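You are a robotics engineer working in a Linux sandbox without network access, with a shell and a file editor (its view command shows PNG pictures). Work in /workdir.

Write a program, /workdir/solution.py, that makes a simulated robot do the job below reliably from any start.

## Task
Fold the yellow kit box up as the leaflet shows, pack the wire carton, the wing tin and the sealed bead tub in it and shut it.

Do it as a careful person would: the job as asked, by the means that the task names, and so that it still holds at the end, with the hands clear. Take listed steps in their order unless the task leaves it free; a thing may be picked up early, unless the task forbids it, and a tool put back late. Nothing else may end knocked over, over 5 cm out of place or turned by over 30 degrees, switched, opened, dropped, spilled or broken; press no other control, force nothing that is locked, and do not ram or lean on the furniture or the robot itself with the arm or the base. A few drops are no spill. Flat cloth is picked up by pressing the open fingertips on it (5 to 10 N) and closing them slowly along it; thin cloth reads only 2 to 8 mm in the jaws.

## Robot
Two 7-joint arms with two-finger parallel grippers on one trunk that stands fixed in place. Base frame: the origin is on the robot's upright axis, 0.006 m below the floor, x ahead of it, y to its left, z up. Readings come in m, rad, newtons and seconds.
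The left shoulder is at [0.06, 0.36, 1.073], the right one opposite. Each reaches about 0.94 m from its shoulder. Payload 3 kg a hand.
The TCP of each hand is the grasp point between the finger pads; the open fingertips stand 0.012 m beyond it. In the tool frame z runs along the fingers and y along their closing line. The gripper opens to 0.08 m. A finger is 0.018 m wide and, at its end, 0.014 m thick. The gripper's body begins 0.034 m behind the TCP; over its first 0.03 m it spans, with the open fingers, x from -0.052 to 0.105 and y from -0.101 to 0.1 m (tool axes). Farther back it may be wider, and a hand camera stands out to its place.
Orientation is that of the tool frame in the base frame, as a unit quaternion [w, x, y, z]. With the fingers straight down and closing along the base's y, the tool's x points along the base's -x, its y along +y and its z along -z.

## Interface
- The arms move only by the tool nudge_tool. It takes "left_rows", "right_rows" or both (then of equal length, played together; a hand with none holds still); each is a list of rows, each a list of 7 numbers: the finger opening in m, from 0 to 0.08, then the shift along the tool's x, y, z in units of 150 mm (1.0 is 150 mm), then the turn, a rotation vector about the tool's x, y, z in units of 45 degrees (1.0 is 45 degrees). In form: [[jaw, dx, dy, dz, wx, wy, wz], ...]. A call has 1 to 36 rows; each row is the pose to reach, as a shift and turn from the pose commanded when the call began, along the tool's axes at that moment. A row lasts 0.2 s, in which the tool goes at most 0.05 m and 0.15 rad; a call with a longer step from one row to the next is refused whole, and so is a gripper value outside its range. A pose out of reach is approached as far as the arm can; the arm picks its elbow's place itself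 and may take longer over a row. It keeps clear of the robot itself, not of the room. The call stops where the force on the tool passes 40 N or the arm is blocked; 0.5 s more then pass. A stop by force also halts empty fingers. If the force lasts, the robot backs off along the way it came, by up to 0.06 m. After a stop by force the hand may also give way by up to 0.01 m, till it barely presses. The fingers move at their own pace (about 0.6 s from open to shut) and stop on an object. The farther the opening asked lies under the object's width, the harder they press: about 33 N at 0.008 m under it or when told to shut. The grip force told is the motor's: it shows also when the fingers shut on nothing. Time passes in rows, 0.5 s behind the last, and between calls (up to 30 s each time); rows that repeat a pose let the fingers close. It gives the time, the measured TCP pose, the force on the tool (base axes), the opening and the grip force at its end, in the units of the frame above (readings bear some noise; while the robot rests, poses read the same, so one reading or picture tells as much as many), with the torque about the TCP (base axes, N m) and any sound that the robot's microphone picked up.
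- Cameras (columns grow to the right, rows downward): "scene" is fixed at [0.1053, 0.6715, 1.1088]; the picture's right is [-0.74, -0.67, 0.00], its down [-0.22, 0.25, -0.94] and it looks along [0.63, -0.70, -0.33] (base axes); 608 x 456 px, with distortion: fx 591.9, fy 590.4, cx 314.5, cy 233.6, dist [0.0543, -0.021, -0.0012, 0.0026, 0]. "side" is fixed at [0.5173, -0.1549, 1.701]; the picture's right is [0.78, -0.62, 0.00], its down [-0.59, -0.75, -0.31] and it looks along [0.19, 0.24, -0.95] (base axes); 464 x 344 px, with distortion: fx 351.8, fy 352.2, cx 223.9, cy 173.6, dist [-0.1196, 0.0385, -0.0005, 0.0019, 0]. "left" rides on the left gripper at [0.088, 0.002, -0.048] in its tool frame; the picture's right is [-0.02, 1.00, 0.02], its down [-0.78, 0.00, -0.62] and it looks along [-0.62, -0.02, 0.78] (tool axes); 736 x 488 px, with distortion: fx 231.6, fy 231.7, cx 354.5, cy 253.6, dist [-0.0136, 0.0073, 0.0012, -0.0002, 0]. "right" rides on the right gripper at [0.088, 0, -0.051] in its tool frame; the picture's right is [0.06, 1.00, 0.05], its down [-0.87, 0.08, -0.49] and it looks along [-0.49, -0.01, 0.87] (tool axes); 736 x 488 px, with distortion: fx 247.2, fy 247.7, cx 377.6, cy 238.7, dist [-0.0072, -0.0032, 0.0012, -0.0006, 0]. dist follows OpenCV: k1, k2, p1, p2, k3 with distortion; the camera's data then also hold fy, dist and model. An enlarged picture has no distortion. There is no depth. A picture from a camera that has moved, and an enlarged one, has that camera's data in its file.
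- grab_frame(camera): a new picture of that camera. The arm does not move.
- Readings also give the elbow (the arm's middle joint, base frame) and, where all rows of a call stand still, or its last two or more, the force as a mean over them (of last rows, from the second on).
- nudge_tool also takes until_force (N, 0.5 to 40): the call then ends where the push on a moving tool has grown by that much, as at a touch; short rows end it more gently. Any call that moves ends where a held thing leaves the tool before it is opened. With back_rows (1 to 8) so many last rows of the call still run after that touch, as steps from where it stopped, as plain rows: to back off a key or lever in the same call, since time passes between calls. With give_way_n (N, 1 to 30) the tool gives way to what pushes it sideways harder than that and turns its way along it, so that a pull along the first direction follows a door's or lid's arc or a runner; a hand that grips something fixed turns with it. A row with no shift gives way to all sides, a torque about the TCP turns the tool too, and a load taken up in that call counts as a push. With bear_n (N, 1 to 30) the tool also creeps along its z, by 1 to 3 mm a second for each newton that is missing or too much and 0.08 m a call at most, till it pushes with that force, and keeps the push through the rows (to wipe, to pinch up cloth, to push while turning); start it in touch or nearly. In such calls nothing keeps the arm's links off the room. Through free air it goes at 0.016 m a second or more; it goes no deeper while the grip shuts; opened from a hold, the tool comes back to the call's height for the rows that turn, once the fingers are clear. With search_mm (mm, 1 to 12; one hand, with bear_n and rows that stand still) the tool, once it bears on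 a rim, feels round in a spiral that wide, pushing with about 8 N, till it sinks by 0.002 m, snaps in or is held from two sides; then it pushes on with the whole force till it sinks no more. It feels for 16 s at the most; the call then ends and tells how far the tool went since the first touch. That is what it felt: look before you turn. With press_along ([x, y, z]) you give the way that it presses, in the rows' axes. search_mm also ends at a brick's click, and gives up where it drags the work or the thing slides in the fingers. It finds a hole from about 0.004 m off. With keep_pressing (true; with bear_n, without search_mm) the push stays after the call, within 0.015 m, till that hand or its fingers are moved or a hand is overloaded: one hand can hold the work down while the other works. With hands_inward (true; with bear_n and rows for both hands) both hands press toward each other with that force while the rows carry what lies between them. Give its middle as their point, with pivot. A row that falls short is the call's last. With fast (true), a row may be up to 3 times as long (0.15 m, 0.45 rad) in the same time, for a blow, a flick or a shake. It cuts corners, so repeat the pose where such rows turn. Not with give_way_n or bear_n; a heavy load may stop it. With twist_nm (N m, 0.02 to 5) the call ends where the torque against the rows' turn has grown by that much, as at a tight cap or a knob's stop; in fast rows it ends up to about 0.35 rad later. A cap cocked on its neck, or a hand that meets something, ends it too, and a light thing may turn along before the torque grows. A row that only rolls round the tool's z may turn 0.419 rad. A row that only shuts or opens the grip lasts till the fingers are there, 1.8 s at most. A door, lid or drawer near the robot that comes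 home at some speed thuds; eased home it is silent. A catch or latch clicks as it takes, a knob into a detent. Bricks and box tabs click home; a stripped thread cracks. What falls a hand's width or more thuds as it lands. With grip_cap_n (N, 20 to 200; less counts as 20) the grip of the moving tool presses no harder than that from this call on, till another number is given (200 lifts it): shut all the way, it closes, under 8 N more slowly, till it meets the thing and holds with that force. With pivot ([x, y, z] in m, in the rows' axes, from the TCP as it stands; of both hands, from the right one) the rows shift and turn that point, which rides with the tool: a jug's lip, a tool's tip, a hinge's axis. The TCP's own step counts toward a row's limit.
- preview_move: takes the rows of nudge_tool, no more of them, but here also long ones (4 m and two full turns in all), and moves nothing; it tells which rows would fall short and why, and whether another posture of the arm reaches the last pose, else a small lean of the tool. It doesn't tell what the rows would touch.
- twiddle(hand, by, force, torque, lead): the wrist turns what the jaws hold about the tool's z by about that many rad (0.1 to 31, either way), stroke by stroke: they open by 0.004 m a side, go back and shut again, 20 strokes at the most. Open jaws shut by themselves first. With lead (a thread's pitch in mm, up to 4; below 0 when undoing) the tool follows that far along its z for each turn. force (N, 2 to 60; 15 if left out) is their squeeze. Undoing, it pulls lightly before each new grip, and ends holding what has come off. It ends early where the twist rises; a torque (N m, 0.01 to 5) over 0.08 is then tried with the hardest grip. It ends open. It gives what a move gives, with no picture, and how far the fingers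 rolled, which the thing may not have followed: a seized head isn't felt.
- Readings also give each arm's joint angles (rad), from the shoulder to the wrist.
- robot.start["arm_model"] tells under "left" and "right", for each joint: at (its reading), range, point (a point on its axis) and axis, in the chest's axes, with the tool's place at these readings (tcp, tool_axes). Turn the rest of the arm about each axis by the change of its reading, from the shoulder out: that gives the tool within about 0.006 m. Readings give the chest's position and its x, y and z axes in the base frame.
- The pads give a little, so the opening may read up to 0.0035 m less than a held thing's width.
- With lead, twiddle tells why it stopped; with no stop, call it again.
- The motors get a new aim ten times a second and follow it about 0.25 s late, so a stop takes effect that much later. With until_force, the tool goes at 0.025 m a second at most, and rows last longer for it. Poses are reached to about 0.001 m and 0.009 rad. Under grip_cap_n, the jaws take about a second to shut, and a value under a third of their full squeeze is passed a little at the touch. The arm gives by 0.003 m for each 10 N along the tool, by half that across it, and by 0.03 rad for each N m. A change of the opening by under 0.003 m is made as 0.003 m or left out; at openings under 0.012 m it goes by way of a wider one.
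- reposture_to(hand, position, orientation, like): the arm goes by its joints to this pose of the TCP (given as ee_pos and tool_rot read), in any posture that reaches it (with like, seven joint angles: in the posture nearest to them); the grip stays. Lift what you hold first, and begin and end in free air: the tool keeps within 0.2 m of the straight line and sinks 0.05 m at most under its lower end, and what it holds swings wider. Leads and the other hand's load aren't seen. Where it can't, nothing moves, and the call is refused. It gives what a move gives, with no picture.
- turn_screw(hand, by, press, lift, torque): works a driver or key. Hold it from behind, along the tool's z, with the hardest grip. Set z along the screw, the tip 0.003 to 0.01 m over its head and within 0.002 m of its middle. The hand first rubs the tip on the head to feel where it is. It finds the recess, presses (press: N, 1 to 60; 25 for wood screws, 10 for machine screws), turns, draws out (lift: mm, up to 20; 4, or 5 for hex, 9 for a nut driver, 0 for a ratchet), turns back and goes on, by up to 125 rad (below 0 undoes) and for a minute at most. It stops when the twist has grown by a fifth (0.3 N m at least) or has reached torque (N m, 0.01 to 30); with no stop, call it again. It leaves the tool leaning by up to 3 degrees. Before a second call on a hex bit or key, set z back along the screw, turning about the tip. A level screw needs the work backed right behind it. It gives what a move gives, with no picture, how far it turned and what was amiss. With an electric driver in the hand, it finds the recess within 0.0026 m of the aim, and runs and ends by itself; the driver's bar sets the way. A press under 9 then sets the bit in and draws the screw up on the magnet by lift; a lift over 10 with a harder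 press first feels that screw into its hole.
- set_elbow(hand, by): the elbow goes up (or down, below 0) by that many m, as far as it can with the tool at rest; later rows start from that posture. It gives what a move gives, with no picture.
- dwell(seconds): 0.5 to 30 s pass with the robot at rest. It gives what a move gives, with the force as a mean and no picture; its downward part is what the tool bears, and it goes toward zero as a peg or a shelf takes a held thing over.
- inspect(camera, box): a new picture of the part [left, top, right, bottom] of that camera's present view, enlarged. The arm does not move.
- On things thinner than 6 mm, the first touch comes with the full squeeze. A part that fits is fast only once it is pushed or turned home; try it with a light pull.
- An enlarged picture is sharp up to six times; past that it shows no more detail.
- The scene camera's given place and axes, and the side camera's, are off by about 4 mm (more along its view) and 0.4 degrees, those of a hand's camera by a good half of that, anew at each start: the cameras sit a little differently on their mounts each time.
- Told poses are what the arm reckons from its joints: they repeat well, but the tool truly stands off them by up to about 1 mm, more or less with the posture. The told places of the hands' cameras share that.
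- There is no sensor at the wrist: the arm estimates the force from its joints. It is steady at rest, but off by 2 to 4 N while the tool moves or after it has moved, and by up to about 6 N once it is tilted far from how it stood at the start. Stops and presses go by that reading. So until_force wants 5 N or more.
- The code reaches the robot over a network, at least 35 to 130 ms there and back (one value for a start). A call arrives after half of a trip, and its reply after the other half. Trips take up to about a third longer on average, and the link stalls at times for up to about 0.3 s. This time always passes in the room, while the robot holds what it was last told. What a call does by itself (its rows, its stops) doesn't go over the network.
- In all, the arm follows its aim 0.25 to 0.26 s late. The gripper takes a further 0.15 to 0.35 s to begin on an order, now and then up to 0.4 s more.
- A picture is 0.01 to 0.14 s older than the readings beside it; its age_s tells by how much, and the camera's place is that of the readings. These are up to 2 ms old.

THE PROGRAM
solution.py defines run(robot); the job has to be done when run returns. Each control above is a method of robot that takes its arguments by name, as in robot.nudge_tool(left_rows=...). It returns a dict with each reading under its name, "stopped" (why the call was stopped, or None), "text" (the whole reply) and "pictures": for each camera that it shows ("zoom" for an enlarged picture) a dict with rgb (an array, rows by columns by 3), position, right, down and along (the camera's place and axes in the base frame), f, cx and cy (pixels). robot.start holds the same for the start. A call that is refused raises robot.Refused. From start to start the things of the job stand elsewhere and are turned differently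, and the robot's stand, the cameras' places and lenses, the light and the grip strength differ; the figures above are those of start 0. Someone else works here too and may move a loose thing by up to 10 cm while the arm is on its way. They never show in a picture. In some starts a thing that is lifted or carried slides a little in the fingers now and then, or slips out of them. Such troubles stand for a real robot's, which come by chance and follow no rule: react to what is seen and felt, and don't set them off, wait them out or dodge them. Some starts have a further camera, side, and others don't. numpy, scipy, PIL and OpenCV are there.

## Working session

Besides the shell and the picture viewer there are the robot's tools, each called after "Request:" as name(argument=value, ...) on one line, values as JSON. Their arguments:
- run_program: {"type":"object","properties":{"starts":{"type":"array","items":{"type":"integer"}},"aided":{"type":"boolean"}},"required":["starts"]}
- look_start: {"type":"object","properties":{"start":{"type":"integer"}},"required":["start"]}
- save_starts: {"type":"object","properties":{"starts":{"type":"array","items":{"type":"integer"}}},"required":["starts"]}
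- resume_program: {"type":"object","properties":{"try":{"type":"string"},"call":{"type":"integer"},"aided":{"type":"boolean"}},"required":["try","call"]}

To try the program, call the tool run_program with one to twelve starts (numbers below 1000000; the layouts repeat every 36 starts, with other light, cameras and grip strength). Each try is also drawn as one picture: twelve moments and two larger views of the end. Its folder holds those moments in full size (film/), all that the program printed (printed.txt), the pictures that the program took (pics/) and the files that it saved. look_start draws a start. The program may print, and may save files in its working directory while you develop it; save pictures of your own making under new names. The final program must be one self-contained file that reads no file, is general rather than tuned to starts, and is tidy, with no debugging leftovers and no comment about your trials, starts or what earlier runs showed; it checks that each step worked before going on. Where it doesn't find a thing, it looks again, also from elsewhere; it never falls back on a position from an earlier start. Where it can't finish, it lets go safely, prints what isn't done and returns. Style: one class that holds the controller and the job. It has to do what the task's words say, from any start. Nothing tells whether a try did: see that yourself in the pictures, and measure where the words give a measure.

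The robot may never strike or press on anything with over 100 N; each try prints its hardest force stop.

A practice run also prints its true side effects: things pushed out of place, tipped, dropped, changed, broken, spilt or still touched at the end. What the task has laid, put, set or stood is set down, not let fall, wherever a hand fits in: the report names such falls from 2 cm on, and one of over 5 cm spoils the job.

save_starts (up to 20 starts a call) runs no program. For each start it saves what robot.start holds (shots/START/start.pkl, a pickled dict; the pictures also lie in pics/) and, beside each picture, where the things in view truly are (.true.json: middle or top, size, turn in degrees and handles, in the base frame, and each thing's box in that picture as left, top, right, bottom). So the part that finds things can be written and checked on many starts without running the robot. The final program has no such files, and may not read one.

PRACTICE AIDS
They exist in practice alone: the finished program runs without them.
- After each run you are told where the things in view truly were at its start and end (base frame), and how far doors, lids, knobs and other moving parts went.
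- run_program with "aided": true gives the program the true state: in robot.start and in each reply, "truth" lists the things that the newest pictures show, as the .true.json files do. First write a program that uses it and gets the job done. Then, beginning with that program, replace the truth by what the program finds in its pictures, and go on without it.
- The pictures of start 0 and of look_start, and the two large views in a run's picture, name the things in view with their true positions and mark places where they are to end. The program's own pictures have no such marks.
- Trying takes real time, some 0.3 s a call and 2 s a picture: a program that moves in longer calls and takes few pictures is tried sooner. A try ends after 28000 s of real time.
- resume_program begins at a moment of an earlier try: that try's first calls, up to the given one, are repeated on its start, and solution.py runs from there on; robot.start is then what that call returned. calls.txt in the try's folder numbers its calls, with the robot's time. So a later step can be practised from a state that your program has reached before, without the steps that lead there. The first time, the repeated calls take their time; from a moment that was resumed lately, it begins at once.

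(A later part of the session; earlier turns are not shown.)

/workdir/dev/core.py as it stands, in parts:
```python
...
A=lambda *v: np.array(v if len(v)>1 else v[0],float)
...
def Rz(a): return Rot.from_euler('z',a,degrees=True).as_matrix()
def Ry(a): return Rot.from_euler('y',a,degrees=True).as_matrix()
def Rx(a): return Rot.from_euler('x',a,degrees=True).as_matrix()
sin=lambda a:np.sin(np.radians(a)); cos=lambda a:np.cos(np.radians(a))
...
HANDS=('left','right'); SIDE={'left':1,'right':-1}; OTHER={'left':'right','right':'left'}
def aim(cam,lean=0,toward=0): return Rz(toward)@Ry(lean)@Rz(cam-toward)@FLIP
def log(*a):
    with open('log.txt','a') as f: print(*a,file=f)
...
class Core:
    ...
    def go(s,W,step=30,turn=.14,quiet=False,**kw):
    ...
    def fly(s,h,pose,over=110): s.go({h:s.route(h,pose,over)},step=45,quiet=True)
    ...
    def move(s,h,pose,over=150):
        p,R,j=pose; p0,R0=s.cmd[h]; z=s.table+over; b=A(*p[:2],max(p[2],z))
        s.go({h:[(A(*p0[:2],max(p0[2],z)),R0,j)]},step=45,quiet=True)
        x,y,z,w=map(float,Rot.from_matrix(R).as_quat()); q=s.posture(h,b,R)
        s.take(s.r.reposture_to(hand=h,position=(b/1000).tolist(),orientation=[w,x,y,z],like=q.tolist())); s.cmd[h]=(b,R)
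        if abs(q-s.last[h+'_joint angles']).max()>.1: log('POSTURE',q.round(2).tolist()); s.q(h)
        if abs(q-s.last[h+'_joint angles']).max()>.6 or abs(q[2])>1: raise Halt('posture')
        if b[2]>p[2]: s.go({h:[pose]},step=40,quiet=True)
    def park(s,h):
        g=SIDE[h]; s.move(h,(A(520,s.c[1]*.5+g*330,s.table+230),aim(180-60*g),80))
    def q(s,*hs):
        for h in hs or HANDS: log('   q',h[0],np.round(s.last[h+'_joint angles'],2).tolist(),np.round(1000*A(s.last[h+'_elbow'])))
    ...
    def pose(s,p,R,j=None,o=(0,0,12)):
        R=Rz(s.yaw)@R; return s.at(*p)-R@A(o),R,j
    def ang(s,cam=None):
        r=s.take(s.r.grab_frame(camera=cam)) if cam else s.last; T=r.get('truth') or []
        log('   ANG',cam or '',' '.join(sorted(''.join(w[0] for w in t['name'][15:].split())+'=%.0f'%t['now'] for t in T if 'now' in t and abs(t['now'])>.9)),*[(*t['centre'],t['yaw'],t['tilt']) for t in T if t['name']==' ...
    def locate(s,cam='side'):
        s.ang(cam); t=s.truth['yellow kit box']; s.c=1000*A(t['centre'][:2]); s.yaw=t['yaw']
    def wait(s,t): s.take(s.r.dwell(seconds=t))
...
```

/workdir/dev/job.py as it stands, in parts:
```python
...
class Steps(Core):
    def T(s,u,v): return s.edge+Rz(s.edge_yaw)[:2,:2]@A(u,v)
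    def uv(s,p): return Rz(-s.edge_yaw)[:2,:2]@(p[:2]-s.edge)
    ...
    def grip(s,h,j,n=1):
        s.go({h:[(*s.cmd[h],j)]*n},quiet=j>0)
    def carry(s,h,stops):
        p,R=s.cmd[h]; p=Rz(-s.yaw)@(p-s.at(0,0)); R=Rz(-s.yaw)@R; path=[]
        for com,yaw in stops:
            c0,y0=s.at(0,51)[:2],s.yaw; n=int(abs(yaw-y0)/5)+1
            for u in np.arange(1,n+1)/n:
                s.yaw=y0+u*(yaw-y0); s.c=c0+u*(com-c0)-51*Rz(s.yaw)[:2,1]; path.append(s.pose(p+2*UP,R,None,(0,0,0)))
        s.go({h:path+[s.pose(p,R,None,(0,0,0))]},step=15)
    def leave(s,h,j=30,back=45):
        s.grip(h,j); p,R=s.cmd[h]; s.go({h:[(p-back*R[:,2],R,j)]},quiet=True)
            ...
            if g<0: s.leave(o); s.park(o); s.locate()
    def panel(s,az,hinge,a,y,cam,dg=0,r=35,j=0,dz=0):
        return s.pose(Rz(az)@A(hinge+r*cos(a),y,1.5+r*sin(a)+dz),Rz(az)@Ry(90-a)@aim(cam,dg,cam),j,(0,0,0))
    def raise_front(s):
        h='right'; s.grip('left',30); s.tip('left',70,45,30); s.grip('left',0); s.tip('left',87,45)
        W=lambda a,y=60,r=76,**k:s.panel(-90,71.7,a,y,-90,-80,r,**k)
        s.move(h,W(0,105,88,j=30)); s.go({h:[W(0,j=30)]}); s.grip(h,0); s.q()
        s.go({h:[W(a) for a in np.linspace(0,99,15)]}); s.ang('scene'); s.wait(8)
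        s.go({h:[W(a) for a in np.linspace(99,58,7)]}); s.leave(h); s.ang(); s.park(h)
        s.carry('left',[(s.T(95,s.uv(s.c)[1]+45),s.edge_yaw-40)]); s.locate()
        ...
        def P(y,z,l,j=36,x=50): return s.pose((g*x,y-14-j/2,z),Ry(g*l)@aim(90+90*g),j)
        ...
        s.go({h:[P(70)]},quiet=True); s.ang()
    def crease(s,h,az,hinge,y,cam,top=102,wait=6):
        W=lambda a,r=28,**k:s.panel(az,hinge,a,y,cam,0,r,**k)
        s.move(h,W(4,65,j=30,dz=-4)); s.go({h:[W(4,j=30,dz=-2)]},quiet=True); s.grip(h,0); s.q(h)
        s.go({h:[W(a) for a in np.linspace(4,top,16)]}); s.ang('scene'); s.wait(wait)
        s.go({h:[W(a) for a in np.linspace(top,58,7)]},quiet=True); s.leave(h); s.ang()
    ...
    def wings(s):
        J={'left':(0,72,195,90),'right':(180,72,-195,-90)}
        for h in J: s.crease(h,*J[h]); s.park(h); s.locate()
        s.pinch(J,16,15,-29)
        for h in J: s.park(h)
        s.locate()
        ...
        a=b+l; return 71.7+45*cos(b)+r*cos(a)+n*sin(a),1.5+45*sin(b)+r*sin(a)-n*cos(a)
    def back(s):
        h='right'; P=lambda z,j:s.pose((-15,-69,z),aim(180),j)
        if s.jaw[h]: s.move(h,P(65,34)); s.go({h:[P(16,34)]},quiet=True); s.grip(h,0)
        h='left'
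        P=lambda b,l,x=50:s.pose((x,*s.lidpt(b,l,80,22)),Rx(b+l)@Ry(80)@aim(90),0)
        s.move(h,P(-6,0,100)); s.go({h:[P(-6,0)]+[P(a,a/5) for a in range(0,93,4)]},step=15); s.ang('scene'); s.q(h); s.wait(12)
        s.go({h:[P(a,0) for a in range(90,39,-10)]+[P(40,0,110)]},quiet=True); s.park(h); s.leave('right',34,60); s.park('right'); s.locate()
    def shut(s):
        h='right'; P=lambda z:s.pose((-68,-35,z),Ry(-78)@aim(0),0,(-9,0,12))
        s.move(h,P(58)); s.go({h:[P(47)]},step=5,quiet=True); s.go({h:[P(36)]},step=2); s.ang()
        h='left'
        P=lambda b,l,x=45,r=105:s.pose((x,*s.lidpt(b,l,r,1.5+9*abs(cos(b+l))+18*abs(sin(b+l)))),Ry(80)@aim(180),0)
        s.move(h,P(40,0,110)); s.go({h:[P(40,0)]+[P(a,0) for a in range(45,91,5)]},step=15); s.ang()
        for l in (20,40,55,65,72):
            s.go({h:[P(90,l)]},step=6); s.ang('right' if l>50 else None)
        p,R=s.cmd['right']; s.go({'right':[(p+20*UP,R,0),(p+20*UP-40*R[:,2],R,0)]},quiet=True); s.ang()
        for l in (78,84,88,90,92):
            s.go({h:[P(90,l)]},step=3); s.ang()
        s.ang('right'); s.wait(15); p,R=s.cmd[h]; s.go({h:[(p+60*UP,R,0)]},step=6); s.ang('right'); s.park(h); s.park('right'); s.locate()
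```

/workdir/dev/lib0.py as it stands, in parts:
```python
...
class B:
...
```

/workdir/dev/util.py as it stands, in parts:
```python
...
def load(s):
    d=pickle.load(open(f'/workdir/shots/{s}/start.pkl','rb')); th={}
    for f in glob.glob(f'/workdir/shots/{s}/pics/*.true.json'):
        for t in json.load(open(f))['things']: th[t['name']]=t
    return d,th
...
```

```bash
cd /workdir && ls runs/045_start16/pics | grep png | tail -30; cat dev/mont.py; cat dev/V
```

```text
239_side.png
240_side.png
252_scene.png
259_scene.png
264_side.png
275_scene.png
284_side.png
298_right.png
300_scene.png
301_side.png
302_left.png
303_right.png
import sys,glob
from PIL import Image,ImageDraw
# mont.py out cols scale files...
out,cols,sc=sys.argv[1],int(sys.argv[2]),float(sys.argv[3]); fs=sys.argv[4:]
ims=[Image.open(f).convert('RGB') for f in fs]
ims=[i.resize((int(i.width*sc),int(i.height*sc)),Image.LANCZOS) for i in ims]
w=max(i.width for i in ims);h=max(i.height for i in ims)
M=Image.new('RGB',(w*cols,h*((len(ims)+cols-1)//cols)));D=ImageDraw.Draw(M)
for k,i in enumerate(ims):
    M.paste(i,(w*(k%cols),h*(k//cols))); D.rectangle([w*(k%cols),h*(k//cols),w*(k%cols)+90,h*(k//cols)+11],fill='black'); D.text((w*(k%cols)+2,h*(k//cols)),fs[k].split('/')[-1][:-4],fill='white')
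M.save(out)
#!/bin/bash
cd /workdir; d=${2:-$(ls -d runs/* | tail -1)}; python3 dev/mont.py pics/m.png 2 ${3:-0.9} $(ls $d/pics/*.png | tail -${1:-4})
```

```bash
cd /workdir && python3 - <<'E'
from PIL import Image
a=Image.open('runs/045_start16/pics/252_scene.png'); print(a.size)
b=Image.open('runs/045_start16/pics/259_scene.png')
M=Image.new('RGB',(a.width*2,a.height)); M.paste(a,(0,0)); M.paste(b,(a.width,0)); M.save('pics/m.png')
E
```

```text
(608, 456)
```

View /workdir/pics/m.png

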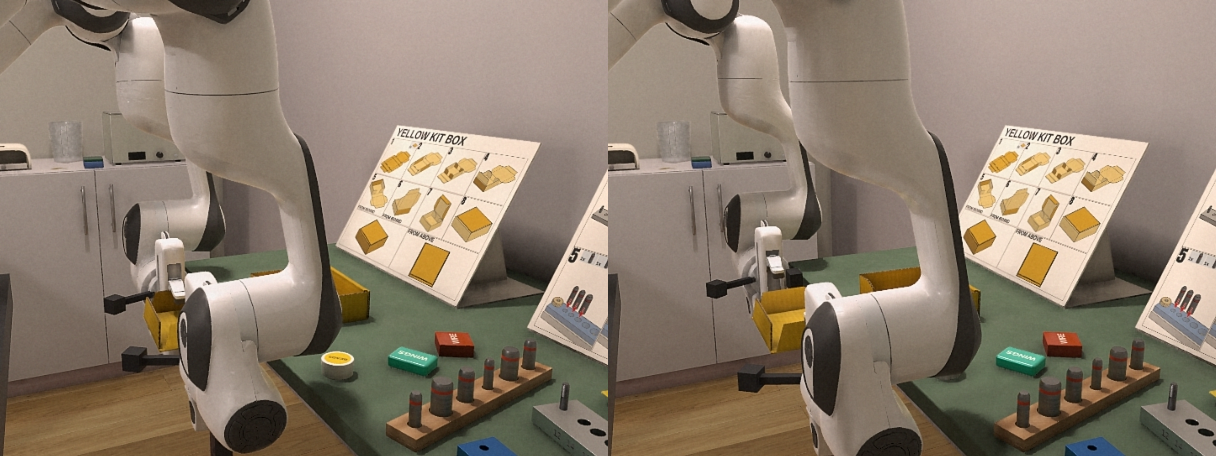

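```bash
cd /workdir && sed -i 's/s.pinch(J,16,15,-29)/s.pinch(J,15,15,-17)/' dev/job.py
dev/B "s.pinch({'left':(0,72,195,90),'right':(180,72,-195,-90)},15,15,-17); s.park('left'); s.park('right'); s.locate(); s.back(); s.shut()"
```

```text
(no output)
```

Request:
resume_program(try="044_start16", call=202, aided=true)

```text
start 16: the program ran to its end; ended at 570 s after 63 calls; force stops 1, the hardest at 46 N; side effects: kit box lid is still touched; kit box left dust is still touched; kit box left side is still touched; picture: runs/046_start16/film.png
truly, at the start (base frame, m): yellow kit box middle [0.682, 0.075, 0.747], turned -1.0 degrees; wire carton middle [0.741, -0.137, 0.754], turned 63.0 degrees; yellow kit box inside top [0.682, 0.077, 0.749], turned -1.0 degrees; wing tin middle [0.661, -0.159, 0.754], turned 122.0 degrees; sealed bead tub middle [0.562, -0.139, 0.756], turned 136.0 degrees; round punch middle [0.571, -0.302, 0.774], turned -73.0 degrees; round punch middle [0.612, -0.29, 0.774], turned -73.0 degrees; round punch middle [0.654, -0.277, 0.774], turned -73.0 degrees; yellow kit box left back ear middle [0.585, 0.171, 0.747], turned to 0.0 degrees (shut 90.0, open 0.0); yellow kit box left lid wing middle [0.597, 0.263, 0.747], turned to 0.0 degrees (shut 90.0, open 0.0); round punch middle [0.695, -0.265, 0.774], turned -73.0 degrees; guide plate middle [0.609, -0.454, 0.753], turned -91.0 degrees; punch stand middle [0.674, -0.271, 0.753], turned -73.0 degrees; round punch middle [0.736, -0.253, 0.774], turned -73.0 degrees; cutter die middle [0.721, -0.437, 0.771], turned -97.0 degrees; yellow kit box left side middle [0.582, 0.077, 0.747], turned to -0.0 degrees (shut 90.0, open 0.0)
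truly, at the end (base frame, m): yellow kit box middle [0.629, 0.095, 0.747], turned 81.0 degrees; wire carton middle [0.741, -0.137, 0.754], turned 63.0 degrees; wing tin middle [0.661, -0.159, 0.754], turned 122.0 degrees; sealed bead tub middle [0.562, -0.139, 0.756], turned 136.0 degrees; yellow kit box left lid wing middle [0.613, 0.025, 0.815], turned to 88.2 degrees (shut 90.0, open 0.0); yellow kit box left side middle [0.616, 0.02, 0.77], turned to 90.1 degrees (shut 90.0, open 0.0); yellow kit box right lid wing middle [0.636, 0.165, 0.815], turned to 96.4 degrees (shut 90.0, open 0.0); yellow kit box left front ear middle [0.689, 0.037, 0.77], turned to 89.6 degrees (shut 90.0, open 0.0); yellow kit box lid middle [0.613, 0.098, 0.828], turned to 57.8 degrees (shut 90.0, open 0.0); yellow kit box lid flap middle [0.676, 0.088, 0.847], turned to 98.2 degrees (shut 90.0, open 0.0); yellow kit box wall top middle [0.696, 0.084, 0.793], turned to 81.9 degrees (shut 90.0, open 0.0); yellow kit box inner wall middle [0.693, 0.085, 0.771], turned to 97.1 degrees (shut 90.0, open 0.0); yellow kit box front wall middle [0.7, 0.084, 0.77], turned to 89.4 degrees (shut 90.0, open 0.0); yellow kit box right side middle [0.641, 0.171, 0.77], turned to 88.8 degrees (shut 90.0, open 0.0); yellow kit box left back ear middle [0.555, 0.056, 0.769], turned to 94.0 degrees (shut 90.0, open 0.0); yellow kit box right front ear middle [0.704, 0.132, 0.77], turned to 89.6 degrees (shut 90.0, open 0.0)
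truly, parts that move: yellow kit box left back ear turns from 90 (shut) to 0 (open) degrees: 0 at the start, 0 to 106.1 on the way, 94 at the end; yellow kit box left lid wing turns from 90 (shut) to 0 (open) degrees: 0 at the start, 0 to 150.3 on the way, 88.2 at the end; yellow kit box left side turns from 90 (shut) to 0 (open) degrees: -0 at the start, -0 to 90.6 on the way, 90.1 at the end; yellow kit box right side turns from 90 (shut) to 0 (open) degrees: 88.8 at the start, 88.8 to 88.9 on the way, 88.8 at the end; yellow kit box right lid wing turns from 90 (shut) to 0 (open) degrees: 57.9 at the start, 57.9 to 160.9 on the way, 96.4 at the end; yellow kit box right back ear turns from 90 (shut) to 0 (open) degrees: 95 at the start, 95 to 95 on the way, 95 at the end; yellow kit box lid flap turns from 90 (shut) to 0 (open) degrees: 98.2 at the start, 98.2 to 98.2 on the way, 98.2 at the end; yellow kit box lid turns from 90 (shut) to 0 (open) degrees: 0.1 at the start, -3.1 to 58 on the way, 57.8 at the end
```

```bash
cd /workdir && dev/D 60
```

```text
/workdir/runs/046_start16 11:32:31
  | rbe=95 rlw=58 rs=89 (0.613,0.083,0.747,90.0,0)
l e2 F4 o43.9/0 
r e2 F2 o43.9/0   | iw=97 l=-2 lbe=94 lf=98 llw=114 ls=89 rlw=113 wt=82 (0.616,0.084,0.748,90.0,0)
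l e2 F5 o28.6/2 
r e1 F2 o28.6/3   | bw=-2 llw=117 rlw=117 (0.617,0.084,0.752,90.0,2)
l e2 F3 o27.9/0 
r e2 F3 o28.2/0   | llw=124 rlw=122 (0.615,0.083,0.747,90.0,0)
l e1 F4 o28.6/2 
r e0 F2 o28.2/2   | llw=135 rlw=136 (0.615,0.086,0.747,90.0,0)
l e1 F6 o21.1/4 
r e0 F3 o20.7/3   | llw=142 rlw=150
l e1 F4 o15.0/3 the held thing left the tool
r e0 F2 o15.6/3 the held thing left the tool  | llw=150 rlw=161 (0.615,0.089,0.747,90.0,0)  | llw=89 rlw=96 (0.616,0.092,0.747,88.0,0)
r e1 F2 o9.5/43 
l e1 F6 o0.0/33   | bw=91 fw=90 l=19
r e8 F16 o0.0/33   | bw=46 l=8
l e0 F3 o0.0/32   | bw=82 l=12 ls=91
l e1 F4 o0.0/32   | bw=91 l=18
l e1 F5 o0.0/32   | l=38
l e1 F6 o0.0/33   | l=52 lfe=90
l e6 F21 o0.0/33   | l=57 lbe=106 (0.62,0.094,0.747,86.0,0)
l e19 F13 o9.5/0 the force on the tool passed its limit at 46 N e
HALT stopped in row 3 (left hand): the force on the tool passed its limit at 46 N (the readings are from after the stop); the commanded pose is now the measured one  | lbe=94 (0.629,0.095,0.747,81.0,0)  | rfe=90
```

```bash
cd /workdir && ls runs/046_start16/pics | grep png | tail -8; dev/V 6 "" 0.8
```

```text
275_scene.png
284_side.png
298_right.png
300_right.png
302_scene.png
303_side.png
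304_left.png
305_right.png
```

View /workdir/pics/m.png

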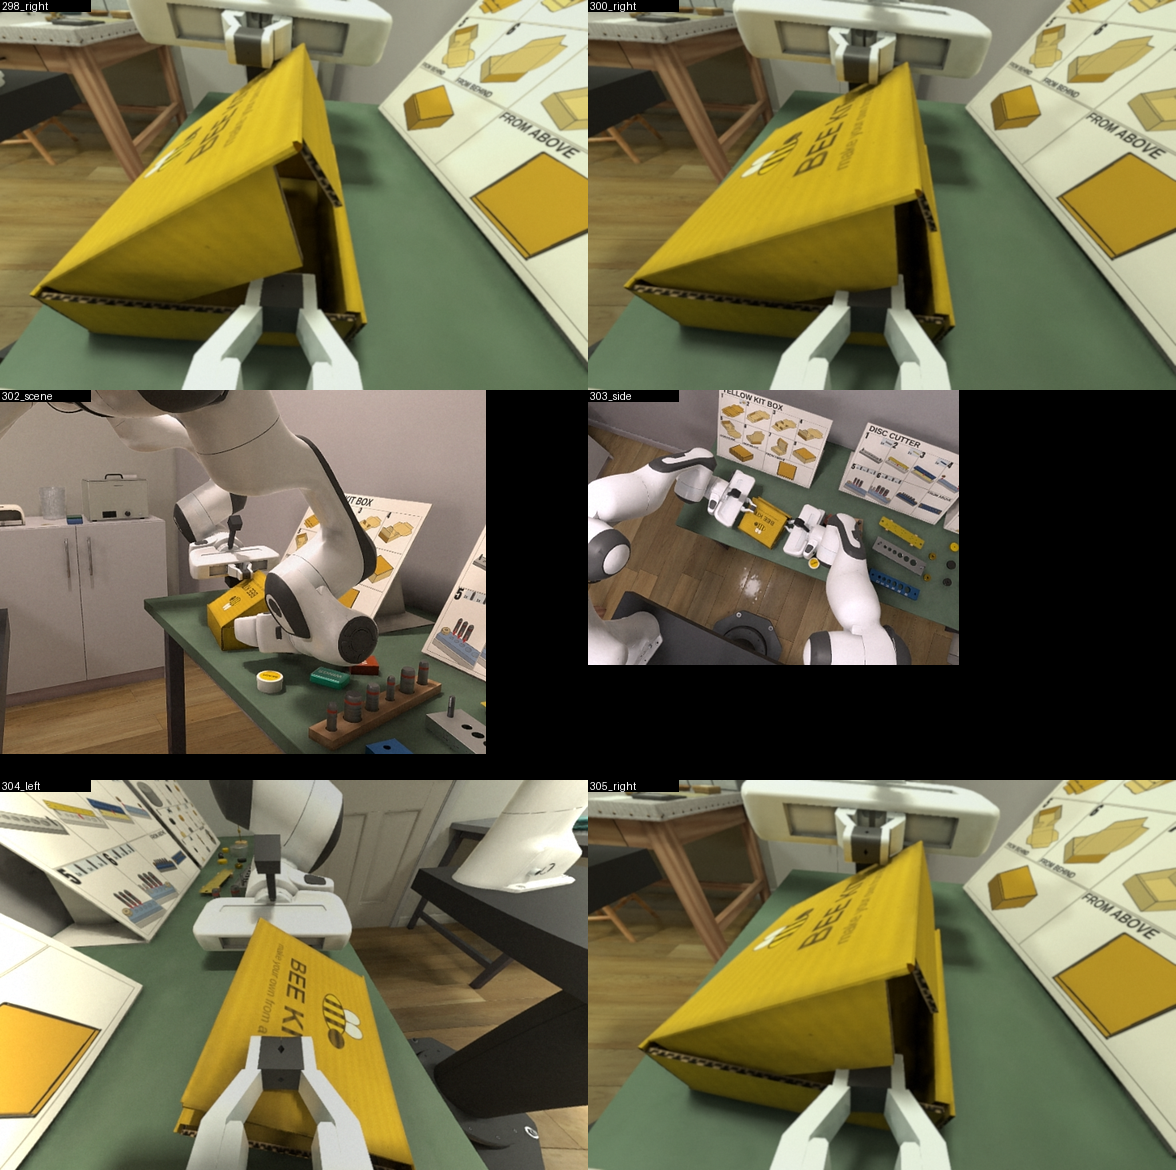

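```bash
cd /workdir && python3 - <<'E'
t=open('dev/job.py').read()
i=t.index("        for l in (20,40,55,65,72):")
t=t[:i]+'''        for l in (20,40,50):
            s.go({h:[P(90,l)]},step=6); s.ang('right' if l>45 else None)
        p,R=s.cmd['right']; s.go({'right':[(p+10*UP,R,0),(p+10*UP-40*R[:,2],R,0)]},quiet=True); s.ang()
        for l in (60,68,74,78,82,86,90,92):
            s.go({h:[P(90,l,r=105-(l-50)/4)]},step=3); s.ang('right' if l in(74,82) else None)
        s.ang('right'); s.wait(15); p,R=s.cmd[h]; s.go({h:[(p+60*UP,R,0)]},step=6); s.ang('right'); s.wait(20); s.ang('right'); s.park(h); s.park('right'); s.locate()
'''
open('dev/job.py','w').write(t)
E
dev/B "s.pinch({'left':(0,72,195,90),'right':(180,72,-195,-90)},9,9,-17); s.park('left'); s.park('right'); s.locate(); s.back(); s.shut()"
```

```text
(no output)
```

Request:
resume_program(try="044_start16", call=202, aided=true)

```text
start 16: the program ran to its end; ended at 621 s after 82 calls; force stops 0; side effects: none; picture: runs/047_start16/film.png
truly, at the start (base frame, m): yellow kit box middle [0.682, 0.075, 0.747], turned -1.0 degrees; wire carton middle [0.741, -0.137, 0.754], turned 63.0 degrees; yellow kit box inside top [0.682, 0.077, 0.749], turned -1.0 degrees; wing tin middle [0.661, -0.159, 0.754], turned 122.0 degrees; sealed bead tub middle [0.562, -0.139, 0.756], turned 136.0 degrees; round punch middle [0.571, -0.302, 0.774], turned -73.0 degrees; round punch middle [0.612, -0.29, 0.774], turned -73.0 degrees; round punch middle [0.654, -0.277, 0.774], turned -73.0 degrees; yellow kit box left back ear middle [0.585, 0.171, 0.747], turned to 0.0 degrees (shut 90.0, open 0.0); yellow kit box left lid wing middle [0.597, 0.263, 0.747], turned to 0.0 degrees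 (shut 90.0, open 0.0); round punch middle [0.695, -0.265, 0.774], turned -73.0 degrees; guide plate middle [0.609, -0.454, 0.753], turned -91.0 degrees; punch stand middle [0.674, -0.271, 0.753], turned -73.0 degrees; round punch middle [0.736, -0.253, 0.774], turned -73.0 degrees; cutter die middle [0.721, -0.437, 0.771], turned -97.0 degrees; yellow kit box left side middle [0.582, 0.077, 0.747], turned to -0.0 degrees (shut 90.0, open 0.0)
truly, at the end (base frame, m): yellow kit box middle [0.633, 0.101, 0.747], turned 82.0 degrees; wire carton middle [0.741, -0.137, 0.754], turned 63.0 degrees; yellow kit box inside top [0.632, 0.101, 0.749], turned 82.0 degrees; wing tin middle [0.661, -0.159, 0.754], turned 122.0 degrees; sealed bead tub middle [0.562, -0.139, 0.756], turned 136.0 degrees; round punch middle [0.571, -0.302, 0.774], turned -73.0 degrees; round punch middle [0.612, -0.29, 0.774], turned -73.0 degrees; round punch middle [0.654, -0.277, 0.774], turned -73.0 degrees; yellow kit box right lid wing middle [0.583, 0.178, 0.844], turned to 100.6 degrees (shut 90.0, open 0.0); round punch middle [0.695, -0.265, 0.774], turned -73.0 degrees; punch stand middle [0.674, -0.271, 0.753], turned -73.0 degrees; yellow kit box lid flap middle [0.593, 0.106, 0.901], turned to 97.4 degrees (shut 90.0, open 0.0); guide plate middle [0.609, -0.454, 0.753], turned -91.0 degrees; round punch middle [0.736, -0.253, 0.774], turned -73.0 degrees; yellow kit box lid middle [0.556, 0.112, 0.846], turned to 55.6 degrees (shut 90.0, open 0.0); yellow kit box right back ear middle [0.573, 0.161, 0.77], turned to 88.7 degrees (shut 90.0, open 0.0)
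truly, parts that move: yellow kit box left back ear turns from 90 (shut) to 0 (open) degrees: 0 at the start, 0 to 93.5 on the way, 89.4 at the end; yellow kit box left lid wing turns from 90 (shut) to 0 (open) degrees: 0 at the start, 0 to 152.7 on the way, 85.2 at the end; yellow kit box left side turns from 90 (shut) to 0 (open) degrees: -0 at the start, -0 to 89.8 on the way, 89.7 at the end; yellow kit box right side turns from 90 (shut) to 0 (open) degrees: 88.8 at the start, 88.8 to 89.4 on the way, 89.4 at the end; yellow kit box right lid wing turns from 90 (shut) to 0 (open) degrees: 57.9 at the start, 57.9 to 169.6 on the way, 100.6 at the end; yellow kit box right back ear turns from 90 (shut) to 0 (open) degrees: 95 at the start, 88.7 to 95 on the way, 88.7 at the end; yellow kit box lid flap turns from 90 (shut) to 0 (open) degrees: 98.2 at the start, 97.2 to 98.2 on the way, 97.4 at the end; yellow kit box lid turns from 90 (shut) to 0 (open) degrees: 0.1 at the start, -3.1 to 90.9 on the way, 55.6 at the end
```

```bash
cd /workdir && dev/D 22
```

```text
/workdir/runs/047_start16 11:36:05
r e1 F2 o28.2/1   | llw=127 rlw=136 (0.615,0.092,0.747,90.0,0)
l e1 F6 o22.1/1 
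r e0 F2 o21.8/2   | llw=129 rlw=148 (0.615,0.097,0.747,90.0,0)
l e1 F6 o9.5/2 
r e1 F2 o9.5/5   | llw=153 rlw=169  | llw=85 rlw=101
POSTURE [0.15, -0.11, -0.0, 2.47, 0.0, 0.78, -0.89]
r e1 F2 o9.5/43 
l e1 F4 o0.0/31   | bw=91 fw=90 l=19
r e8 F16 o0.0/30   | bw=46 l=8
l e1 F5 o0.0/33   | bw=82 l=12
l e1 F5 o0.0/32   | bw=91 l=18
l e1 F4 o0.0/32   | l=36 (0.618,0.1,0.748,89.0,1)
l e1 F4 o0.0/33   | l=46 lfe=90
l e0 F6 o0.0/32   | l=55 llw=87 (0.622,0.098,0.747,87.0,0)
l e1 F7 o0.0/33   | l=64
l e1 F6 o0.0/33   | l=71
l e1 F7 o0.0/32   | l=75
l e0 F6 o0.0/32   | l=80
l e1 F6 o0.0/32   | l=84
l e0 F6 o0.0/33   | l=89
l e0 F6 o0.0/33   | l=91
l e1 F5 o0.0/32   | l=65 lbe=89 rbe=89 (0.633,0.101,0.747,82.0,0)  | l=56
```

```bash
cd /workdir
cp dev/job.py dev/job_v1.py; python3 - <<'E'
t=open('dev/job.py').read()
a=t.index("    def panel("); b=t.index("    def raise_front")
t=t[:a]+'''    def panel(s,az,hinge,a,y,cam,dg=0,r=35,j=0,dz=0,up=0):
        H=A(0,71.7,1.5)
        return s.pose(H+Rx(up)@(Rz(az)@A(hinge+r*cos(a),y,1.5+r*sin(a)+dz)-H),Rx(up)@Rz(az)@Ry(90-a)@aim(cam,dg,cam),j,(0,0,0))
'''+t[b:]
a=t.index("    def crease(")
t=t[:a]+'''    def back(s):
        h='right'; P=lambda z,j:s.pose((15,-69,z),aim(180),j); v=s.uv(s.c)[1]+45
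        s.fly(h,P(65,34)); s.go({h:[P(16,34)]},quiet=True); s.grip(h,0)
        s.carry(h,[(s.T(35,v),s.edge_yaw+25)]); s.locate()
        h='left'; W=lambda b,a=0,r=28,**k:s.panel(90,249.7,a,30,90,0,r,up=b,**k)
        s.move(h,W(0,4,65,j=30,dz=-4)); s.go({h:[W(0,4,j=30,dz=-2)]},quiet=True); s.grip(h,0)
        s.go({h:[W(b) for b in np.linspace(2,94,16)]}); s.ang('scene'); s.wait(10)
        s.go({h:[W(b) for b in np.linspace(94,25,12)]+[W(25,a) for a in np.linspace(0,96,14)]}); s.ang('scene')
        s.go({h:[W(25+27*u,96-46*u) for u in np.linspace(0,1,8)]}); s.ang(); s.leave(h,50); s.park(h); s.ang('scene')
        h='right'; s.carry(h,[(s.T(55,v-20),s.edge_yaw+90)]); s.leave(h,34,60); s.park(h); s.locate()
    def wings(s):
        W=lambda h,a,r,j=0,dz=0:s.panel(90-90*SIDE[h],72,a,195*SIDE[h],90*SIDE[h],0,r,j,dz,54)
        for h in HANDS: s.move(h,W(h,0,75,70),190); s.q(h)
        s.go({h:[W(h,0,28,70)] for h in HANDS},quiet=True); s.go({h:[W(h,0,28)] for h in HANDS}); s.ang('scene')
        for h in HANDS:
            s.go({h:[W(h,a,28) for a in np.linspace(0,104,15)]}); s.ang(); s.q(h); s.wait(3)
            s.go({h:[W(h,a,28) for a in np.linspace(104,58,7)]},quiet=True); s.grip(h,30)
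            s.go({h:[W(h,a,65,30) for a in np.linspace(58,0,5)]+[W(h,0,40,30,8)]},quiet=True); s.ang()
            s.go({h:[W(h,0,0,30,8),W(h,0,-4,30,11),W(h,0,-16,30,11)]},step=6); s.ang()
            s.go({h:[W(h,0,-16,22,8)]}); s.go({h:[W(h,0,-20,15,5)]}); s.ang(); s.go({h:[W(h,0,-29,15,6)]},step=4); s.ang('scene')
        s.wait(15); s.go({h:[W(h,0,-17,15,6)] for h in HANDS},step=4); s.ang()
        for r,j,dz in((-17,28,11),(-17,70,12),(50,70,12)): s.go({h:[W(h,0,r,j,dz)] for h in HANDS},step=12); s.ang()
        for h in HANDS: s.park(h)
        s.locate()
    def pack(s):
        h='right'
        for name,spot,cam in(('wire carton',(-36,-12),180),('sealed bead tub',(36,-12),180),('wing tin',(0,35),-90)):
            t=s.truth[name]; c=1000*A(t['centre'][:2]); n=90 if 'carton' in name else 180; goal=s.yaw+cam%360
            a=goal if 'tub' in name else goal-45+(t['yaw']-goal+45+n/2)%n-n/2; w=1000*max(t['size'][:2]); log(name,t['size'],a)
            P=lambda z,j:(A(*c,s.table+z+12),aim(a),j); Q=lambda z,j:s.pose((*spot,z),aim(cam),j)
            s.move(h,P(40,80)); s.go({h:[P(6,80)]},step=10); s.go({h:[P(6,0)]},grip_cap_n=20)
            s.go({h:[P(60,0),Q(60,0),Q(14,0),Q(9.5,0)]},step=15); s.go({h:[Q(9.5,w+7)]}); s.go({h:[Q(70,w+7)]},step=12,grip_cap_n=200); s.locate()
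        s.park(h)
    def lidpt(s,b,l,r,n):
        a=b+l; return A(71.7+45*cos(b)+r*cos(a)+n*sin(a),1.5+45*sin(b)+r*sin(a)-n*cos(a))
    def shut(s):
        h='right'; P=lambda z:s.pose((-68,-35,z),Ry(-70)@aim(0),0,(-9,0,12))
        s.move(h,P(58)); s.go({h:[P(46)]},step=5,quiet=True); s.go({h:[P(35)]},step=2); s.ang()
        h='left'
        P=lambda b,l,x=45,r=95:s.pose((x,*s.lidpt(b,l,r,1.5+9*abs(cos(b+l))+18*abs(sin(b+l)))),Ry(80)@aim(180),0)
        s.move(h,P(35,0,110)); s.go({h:[P(35,0)]+[P(a,0) for a in range(40,91,5)]},step=15); s.ang()
        s.go({h:[P(90,l) for l in range(0,51,5)]},step=9); s.ang('right')
        p,R=s.cmd['right']; s.go({'right':[(p+10*UP,R,0),(p+10*UP-50*R[:,2],R,0)]},quiet=True); s.ang()
        s.go({h:[P(90,l,r=95-(l-50)/2) for l in(55,60,64)]},step=4); s.park('right'); s.locate()
        s.tuck()
    def tuck(s):
        h='right'
        def V(l,f,dy=0,dz=0):
            a=90+l+f; B=s.lidpt(90,l,133,0)+23*A(cos(a),sin(a))+1.5*A(sin(a),-cos(a))
            lean=np.degrees(np.arcsin((23*sin(f)-1.5*cos(f)+1.5)/50))-(90-l)
            return s.pose((0,B[0]+dy,B[1]+dz),Rx(lean)@aim(180),50,(0,25,12))
        s.move(h,V(66,50,0,25),200); s.go({h:[V(66,50)]},step=5); s.ang('left')
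        p,R=s.cmd['left']; s.go({'left':[(p+12*UP,R,0),(p+12*UP-70*R[:,2],R,0)]},quiet=True); s.ang(); s.park('left')
        Q=lambda y:s.pose((0,y,38),Rx(-25)@aim(90),0,(-9,0,12))
        s.move('left',Q(110)); s.go({'left':[Q(73)]},step=6); s.ang('scene')
        s.go({h:[V(66,f) for f in range(50,106,5)]},step=4); s.ang('scene')
        s.go({h:[V(l,105) for l in range(66,78)]},step=4); s.ang('scene')
        s.go({h:[V(77,105,-20,1)]},step=4); s.ang()
        for z in(-8,-16,-20,-23): s.go({h:[V(77,105,-20,z)]},step=2); s.ang()
        s.wait(15); s.go({h:[V(77,105,-20,30)]},step=4); s.ang('scene'); s.go({'left':[Q(100)]},step=4); s.ang(); s.park(h); s.park('left'); s.wait(30); s.locate()
'''
open('dev/job.py','w').write(t)
E
python3 - <<'E'
import sys; sys.path.insert(0,'/workdir/dev')
exec(open('/workdir/dev/core.py').read())
print(aim(180).round(2)); print((Rx(15)@aim(180)).round(2))
E
sed -n 125,146p runs/044_start16/calls.txt | paste - - -; grep -n "click" -B3 -A12 runs/044_start16/log.txt | cut -c1-100; python3 -c "
import json;print([t for t in json.load(open('/workdir/shots/16/pics/000_side.true.json')) if 'tin' in t['name'] or 'tub' in t['name']])" | cut -c1-900
```

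```text
[[-1.  0.  0.]
 [ 0.  1.  0.]
 [ 0.  0. -1.]]
[[-1.   0.   0. ]
 [ 0.   1.   0.3]
 [ 0.   0.3 -1. ]]
125 305.4 s dwell	126 305.5 s grab_frame	127 307.2 s nudge_tool
128 308.2 s nudge_tool	129 308.3 s grab_frame	130 309.5 s nudge_tool
131 311.0 s nudge_tool	132 312.0 s nudge_tool	133 313.0 s nudge_tool
134 313.9 s nudge_tool	135 315.6 s nudge_tool	136 316.8 s nudge_tool
137 318.2 s nudge_tool	138 321.9 s nudge_tool	139 322.0 s grab_frame
140 323.4 s nudge_tool	141 326.2 s reposture_to	142 327.7 s nudge_tool
143 328.8 s nudge_tool	144 330.0 s nudge_tool	145 333.9 s nudge_tool
146 334.0 s grab_frame		
65-   ANG side fw=90 iw=104 lbe=94 lfe=90 ls=88 rbe=95 rfe=90 rs=88 wt=75 (0.545, 0.057, 0.747, -40.
66- r e=[0.1 0.1 1.4] F=[-1.5 -1.3  3.9] o=0.0/31 
67-   ANG  fw=90 iw=99 lbe=94 lfe=90 ls=89 rbe=95 rfe=90 rs=89 wt=80 (0.545, 0.057, 0.747, -40.0, 0)
68: r e=[0.4 0.4 4.1] F=[-2.2 -1.   8.8] o=0.0/31  heard: click, click
69-   ANG  fw=90 iw=98 lbe=94 lfe=90 ls=89 rbe=95 rfe=90 rs=89 wt=80 (0.545, 0.057, 0.747, -40.0, 0)
70- r e=[0.9 0.7 6.9] F=[-4.2 -2.5 14.9] o=0.0/30 
71-   ANG  fw=91 iw=98 lbe=94 lfe=91 ls=89 rbe=95 rfe=91 rs=89 wt=81 (0.545, 0.057, 0.747, -40.0, 0)
72-   ANG  fw=89 iw=98 lbe=94 lfe=90 ls=89 rbe=95 rfe=90 rs=89 wt=81 (0.545, 0.057, 0.747, -40.0, 0)
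73- r e=[-0.3 -0.5 -0.1] F=[-1.   0.1  1.7] o=9.5/42 
74- r e=[-0.2 -0.2 -0.1] F=[-2.2  0.   0.9] o=9.5/42 
75-   ANG side fw=90 iw=98 lbe=94 lfe=90 ls=89 rbe=95 rfe=90 rs=89 wt=82 (0.543, 0.056, 0.747, 25.0,
76- l e=[-0.3 -0.3  0.8] F=[-0.2 -2.7  7. ] o=2.7/42 
77-   q l [-0.52, 0.78, 0.07, 2.54, 1.56, 1.45, -1.75] [ 306.  494. 1240.]
78- l e=[ 0.3 -0.6  0.2] F=[1.9 4.  1.9] o=2.7/42 
79-   ANG scene fw=90 iw=98 lf=101 lfe=90 ls=89 rfe=90 rs=89 wt=82 (0.544, 0.055, 0.748, 25.0, 1)
80-   ANG  fw=90 iw=98 lf=58 lfe=90 ls=89 rbe=95 rfe=90 rs=89 wt=82 (0.544, 0.055, 0.747, 25.0, 0)Traceback (most recent call last):
  File "<string>", line 2, in <module>
    import json;print([t for t in json.load(open('/workdir/shots/16/pics/000_side.true.json')) if 'tin' in t['name'] or 'tub' in t['name']])
                                                                                                           ~^^^^^^^^
TypeError: string indices must be integers, not 'str'
```

```bash
cd /workdir && sed -i 's/50,(0,25,12))/50,(0,-25,12))/; s/Rx(-25)@aim(90)/Rx(-38)@aim(90)/' dev/job.py; python3 -c "
import json;d=json.load(open('/workdir/shots/16/pics/000_side.true.json'));print(d.keys());print([t for t in d['things'] if 'tin' in t['name'] or 'tub' in t['name']])" | cut -c1-900; dev/B "s.back(); s.wings(); s.pack(); s.shut()"
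```

```text
dict_keys(['time_s', 'things'])
[{'name': 'wing tin', 'centre': [0.661, -0.159, 0.754], 'size': [0.056, 0.038, 0.016], 'yaw': 122.0, 'tilt': 0, 'foot_top_z': [0.746, 0.761], 'box': [290, 183, 310, 198]}, {'name': 'sealed bead tub', 'centre': [0.562, -0.139, 0.756], 'size': [0.042, 0.042, 0.021], 'yaw': 136.0, 'tilt': 0, 'foot_top_z': [0.746, 0.766], 'box': [276, 210, 290, 224]}]
```

Request:
resume_program(try="044_start16", call=134, aided=true)

```text
start 16: the program ran to its end; ended at 331 s after 15 calls; force stops 0; side effects: kit box front is still touched; kit box inner is still touched; kit box flap is still touched; picture: runs/048_start16/film.png
truly, at the start (base frame, m): yellow kit box middle [0.682, 0.075, 0.747], turned -1.0 degrees; wire carton middle [0.741, -0.137, 0.754], turned 63.0 degrees; yellow kit box inside top [0.682, 0.077, 0.749], turned -1.0 degrees; wing tin middle [0.661, -0.159, 0.754], turned 122.0 degrees; sealed bead tub middle [0.562, -0.139, 0.756], turned 136.0 degrees; round punch middle [0.571, -0.302, 0.774], turned -73.0 degrees; round punch middle [0.612, -0.29, 0.774], turned -73.0 degrees; round punch middle [0.654, -0.277, 0.774], turned -73.0 degrees; yellow kit box left back ear middle [0.585, 0.171, 0.747], turned to 0.0 degrees (shut 90.0, open 0.0); yellow kit box left lid wing middle [0.597, 0.263, 0.747], turned to 0.0 degrees (shut 90.0, open 0.0); round punch middle [0.695, -0.265, 0.774], turned -73.0 degrees; guide plate middle [0.609, -0.454, 0.753], turned -91.0 degrees; punch stand middle [0.674, -0.271, 0.753], turned -73.0 degrees; round punch middle [0.736, -0.253, 0.774], turned -73.0 degrees; cutter die middle [0.721, -0.437, 0.771], turned -97.0 degrees; yellow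 kit box left side middle [0.582, 0.077, 0.747], turned to -0.0 degrees (shut 90.0, open 0.0)
truly, at the end (base frame, m): yellow kit box middle [0.544, 0.056, 0.747], turned 25.0 degrees; wire carton middle [0.741, -0.137, 0.754], turned 63.0 degrees; yellow kit box inside top [0.543, 0.058, 0.749], turned 25.0 degrees; wing tin middle [0.661, -0.159, 0.754], turned 122.0 degrees; sealed bead tub middle [0.562, -0.139, 0.756], turned 136.0 degrees; yellow kit box inner wall middle [0.571, -0.003, 0.771], turned to 98.6 degrees (shut 90.0, open 0.0); yellow kit box front wall middle [0.574, -0.009, 0.77], turned to 89.5 degrees (shut 90.0, open 0.0); yellow kit box wall top middle [0.572, -0.006, 0.793], turned to 82.0 degrees (shut 90.0, open 0.0); yellow kit box lid flap middle [0.43, 0.298, 0.748], turned to 3.2 degrees (shut 90.0, open 0.0); yellow kit box left front ear middle [0.529, -0.027, 0.77], turned to 89.6 degrees (shut 90.0, open 0.0); yellow kit box right side middle [0.613, 0.089, 0.77], turned to 88.8 degrees (shut 90.0, open 0.0); yellow kit box lid middle [0.466, 0.222, 0.747], turned to 0.0 degrees (shut 90.0, open 0.0); yellow kit box left lid wing middle [0.384, 0.187, 0.747], turned to 0.2 degrees (shut 90.0, open 0.0); yellow kit box left side middle [0.474, 0.023, 0.77], turned to 88.8 degrees (shut 90.0, open 0.0); yellow kit box right back ear middle [0.562, 0.138, 0.77], turned to 95.1 degrees (shut 90.0, open 0.0); yellow kit box right lid wing middle [0.545, 0.262, 0.747], turned to 0.2 degrees (shut 90.0, open 0.0)
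truly, parts that move: yellow kit box left back ear turns from 90 (shut) to 0 (open) degrees: 0 at the start, 0 to 157.7 on the way, 93.6 at the end; yellow kit box left lid wing turns from 90 (shut) to 0 (open) degrees: 0 at the start, 0 to 0.2 on the way, 0.2 at the end; yellow kit box left side turns from 90 (shut) to 0 (open) degrees: -0 at the start, -0 to 90.3 on the way, 88.8 at the end; yellow kit box right front ear turns from 90 (shut) to 0 (open) degrees: 0.1 at the start, 0 to 152 on the way, 89.6 at the end; yellow kit box right side turns from 90 (shut) to 0 (open) degrees: 69.9 at the start, 69.5 to 134.5 on the way, 88.8 at the end; yellow kit box front wall turns from 90 (shut) to 0 (open) degrees: 0.1 at the start, -1.7 to 90.8 on the way, 89.5 at the end; yellow kit box wall top turns from 90 (shut) to 0 (open) degrees: -0 at the start, -0.2 to 97.9 on the way, 82 at the end; yellow kit box inner wall turns from 90 (shut) to 0 (open) degrees: -0 at the start, -0.2 to 106.9 on the way, 98.6 at the end
```

```bash
cd /workdir && dev/D 70
```

```text
/workdir/runs/048_start16 11:44:19
  | fw=89 iw=98 lbe=94 lfe=90 ls=89 rbe=95 rfe=90 rs=89 wt=81 (0.545,0.057,0.747,-40.0,0)
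r e0 F2 o9.5/42 
r e0 F5 o9.5/42   | (0.543,0.056,0.747,25.0,0)
l e1 F7 o2.7/41 
GAP 0
HALT gap  | lf=3
```

```bash
cd /workdir && python3 - <<'E'
t=open('dev/job.py').read()
t=t.replace("""h='right'; P=lambda z,j:s.pose((15,-69,z),aim(180),j); v=s.uv(s.c)[1]+45
        s.fly(h,P(65,34)); s.go({h:[P(16,34)]},quiet=True); s.grip(h,0)""","""h='right'; P=lambda z,j:s.pose((-77,-36,z),aim(-90,20,-90),j); v=s.uv(s.c)[1]+45
        s.fly(h,P(65,30)); s.go({h:[P(22,30)]},quiet=True); s.grip(h,0)""")
t=t.replace("s.panel(90,249.7,a,30,90,0,r,up=b","s.panel(90,249.7,a,-3,90,0,r,up=b").replace("s.leave(h,34,60); s.park(h); s.locate()\n    def wings","s.leave(h); s.park(h); s.locate()\n    def wings")
open('dev/job.py','w').write(t)
E
dev/B "s.back(); s.wings(); s.pack(); s.shut()"
```

```text
(no output)
```

Request:
resume_program(try="044_start16", call=134, aided=true)

```text
start 16: the program ran to its end; ended at 568 s after 126 calls; force stops 0; side effects: kit box lid is still touched; kit box flap is still touched; picture: runs/049_start16/film.png
truly, at the start (base frame, m): yellow kit box middle [0.682, 0.075, 0.747], turned -1.0 degrees; wire carton middle [0.741, -0.137, 0.754], turned 63.0 degrees; yellow kit box inside top [0.682, 0.077, 0.749], turned -1.0 degrees; wing tin middle [0.661, -0.159, 0.754], turned 122.0 degrees; sealed bead tub middle [0.562, -0.139, 0.756], turned 136.0 degrees; round punch middle [0.571, -0.302, 0.774], turned -73.0 degrees; round punch middle [0.612, -0.29, 0.774], turned -73.0 degrees; round punch middle [0.654, -0.277, 0.774], turned -73.0 degrees; yellow kit box left back ear middle [0.585, 0.171, 0.747], turned to 0.0 degrees (shut 90.0, open 0.0); yellow kit box left lid wing middle [0.597, 0.263, 0.747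], turned to 0.0 degrees (shut 90.0, open 0.0); round punch middle [0.695, -0.265, 0.774], turned -73.0 degrees; guide plate middle [0.609, -0.454, 0.753], turned -91.0 degrees; punch stand middle [0.674, -0.271, 0.753], turned -73.0 degrees; round punch middle [0.736, -0.253, 0.774], turned -73.0 degrees; cutter die middle [0.721, -0.437, 0.771], turned -97.0 degrees; yellow kit box left side middle [0.582, 0.077, 0.747], turned to -0.0 degrees (shut 90.0, open 0.0)
truly, at the end (base frame, m): yellow kit box middle [0.606, 0.101, 0.747], turned 89.0 degrees; yellow kit box lid flap middle [0.673, 0.099, 0.838], turned to 49.1 degrees (shut 90.0, open 0.0); yellow kit box wall top middle [0.675, 0.099, 0.793], turned to 81.3 degrees (shut 90.0, open 0.0); yellow kit box lid middle [0.596, 0.101, 0.819], turned to 65.6 degrees (shut 90.0, open 0.0); yellow kit box inner wall middle [0.671, 0.099, 0.771], turned to 97.6 degrees (shut 90.0, open 0.0); yellow kit box front wall middle [0.678, 0.099, 0.77], turned to 89.4 degrees (shut 90.0, open 0.0); yellow kit box right lid wing middle [0.607, 0.171, 0.805], turned to 95.6 degrees (shut 90.0, open 0.0); yellow kit box left front ear middle [0.674, 0.052, 0.769], turned to 89.6 degrees (shut 90.0, open 0.0); yellow kit box left lid wing middle [0.604, 0.031, 0.805], turned to 97.7 degrees (shut 90.0, open 0.0); yellow kit box right side middle [0.608, 0.178, 0.77], turned to 88.7 degrees (shut 90.0, open 0.0); yellow kit box left side middle [0.605, 0.024, 0.77], turned to 90.8 degrees (shut 90.0, open 0.0); yellow kit box back wall middle [0.535, 0.102, 0.77], turned to 90.6 degrees (shut 90.0, open 0.0); yellow kit box left back ear middle [0.539, 0.051, 0.769], turned to 93.3 degrees (shut 90.0, open 0.0); box leaflet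 middle [0.93, 0.206, 0.878], turned -88.0 degrees; round punch middle [0.736, -0.253, 0.774], turned -73.0 degrees; round punch middle [0.777, -0.241, 0.774], turned -73.0 degrees
truly, parts that move: yellow kit box left back ear turns from 90 (shut) to 0 (open) degrees: 0 at the start, 0 to 93.6 on the way, 93.3 at the end; yellow kit box left lid wing turns from 90 (shut) to 0 (open) degrees: 0 at the start, -0.4 to 162.9 on the way, 97.7 at the end; yellow kit box left side turns from 90 (shut) to 0 (open) degrees: -0 at the start, -0 to 91.2 on the way, 90.8 at the end; yellow kit box wall top turns from 90 (shut) to 0 (open) degrees: 81.3 at the start, 81.3 to 81.3 on the way, 81.3 at the end; yellow kit box inner wall turns from 90 (shut) to 0 (open) degrees: 97.7 at the start, 97.6 to 97.7 on the way, 97.6 at the end; yellow kit box front wall turns from 90 (shut) to 0 (open) degrees: 89.4 at the start, 89.4 to 89.4 on the way, 89.4 at the end; yellow kit box left front ear turns from 90 (shut) to 0 (open) degrees: 89.6 at the start, 89.6 to 89.6 on the way, 89.6 at the end; yellow kit box right side turns from 90 (shut) to 0 (open) degrees: 88.8 at the start, 88.7 to 88.8 on the way, 88.7 at the end
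```

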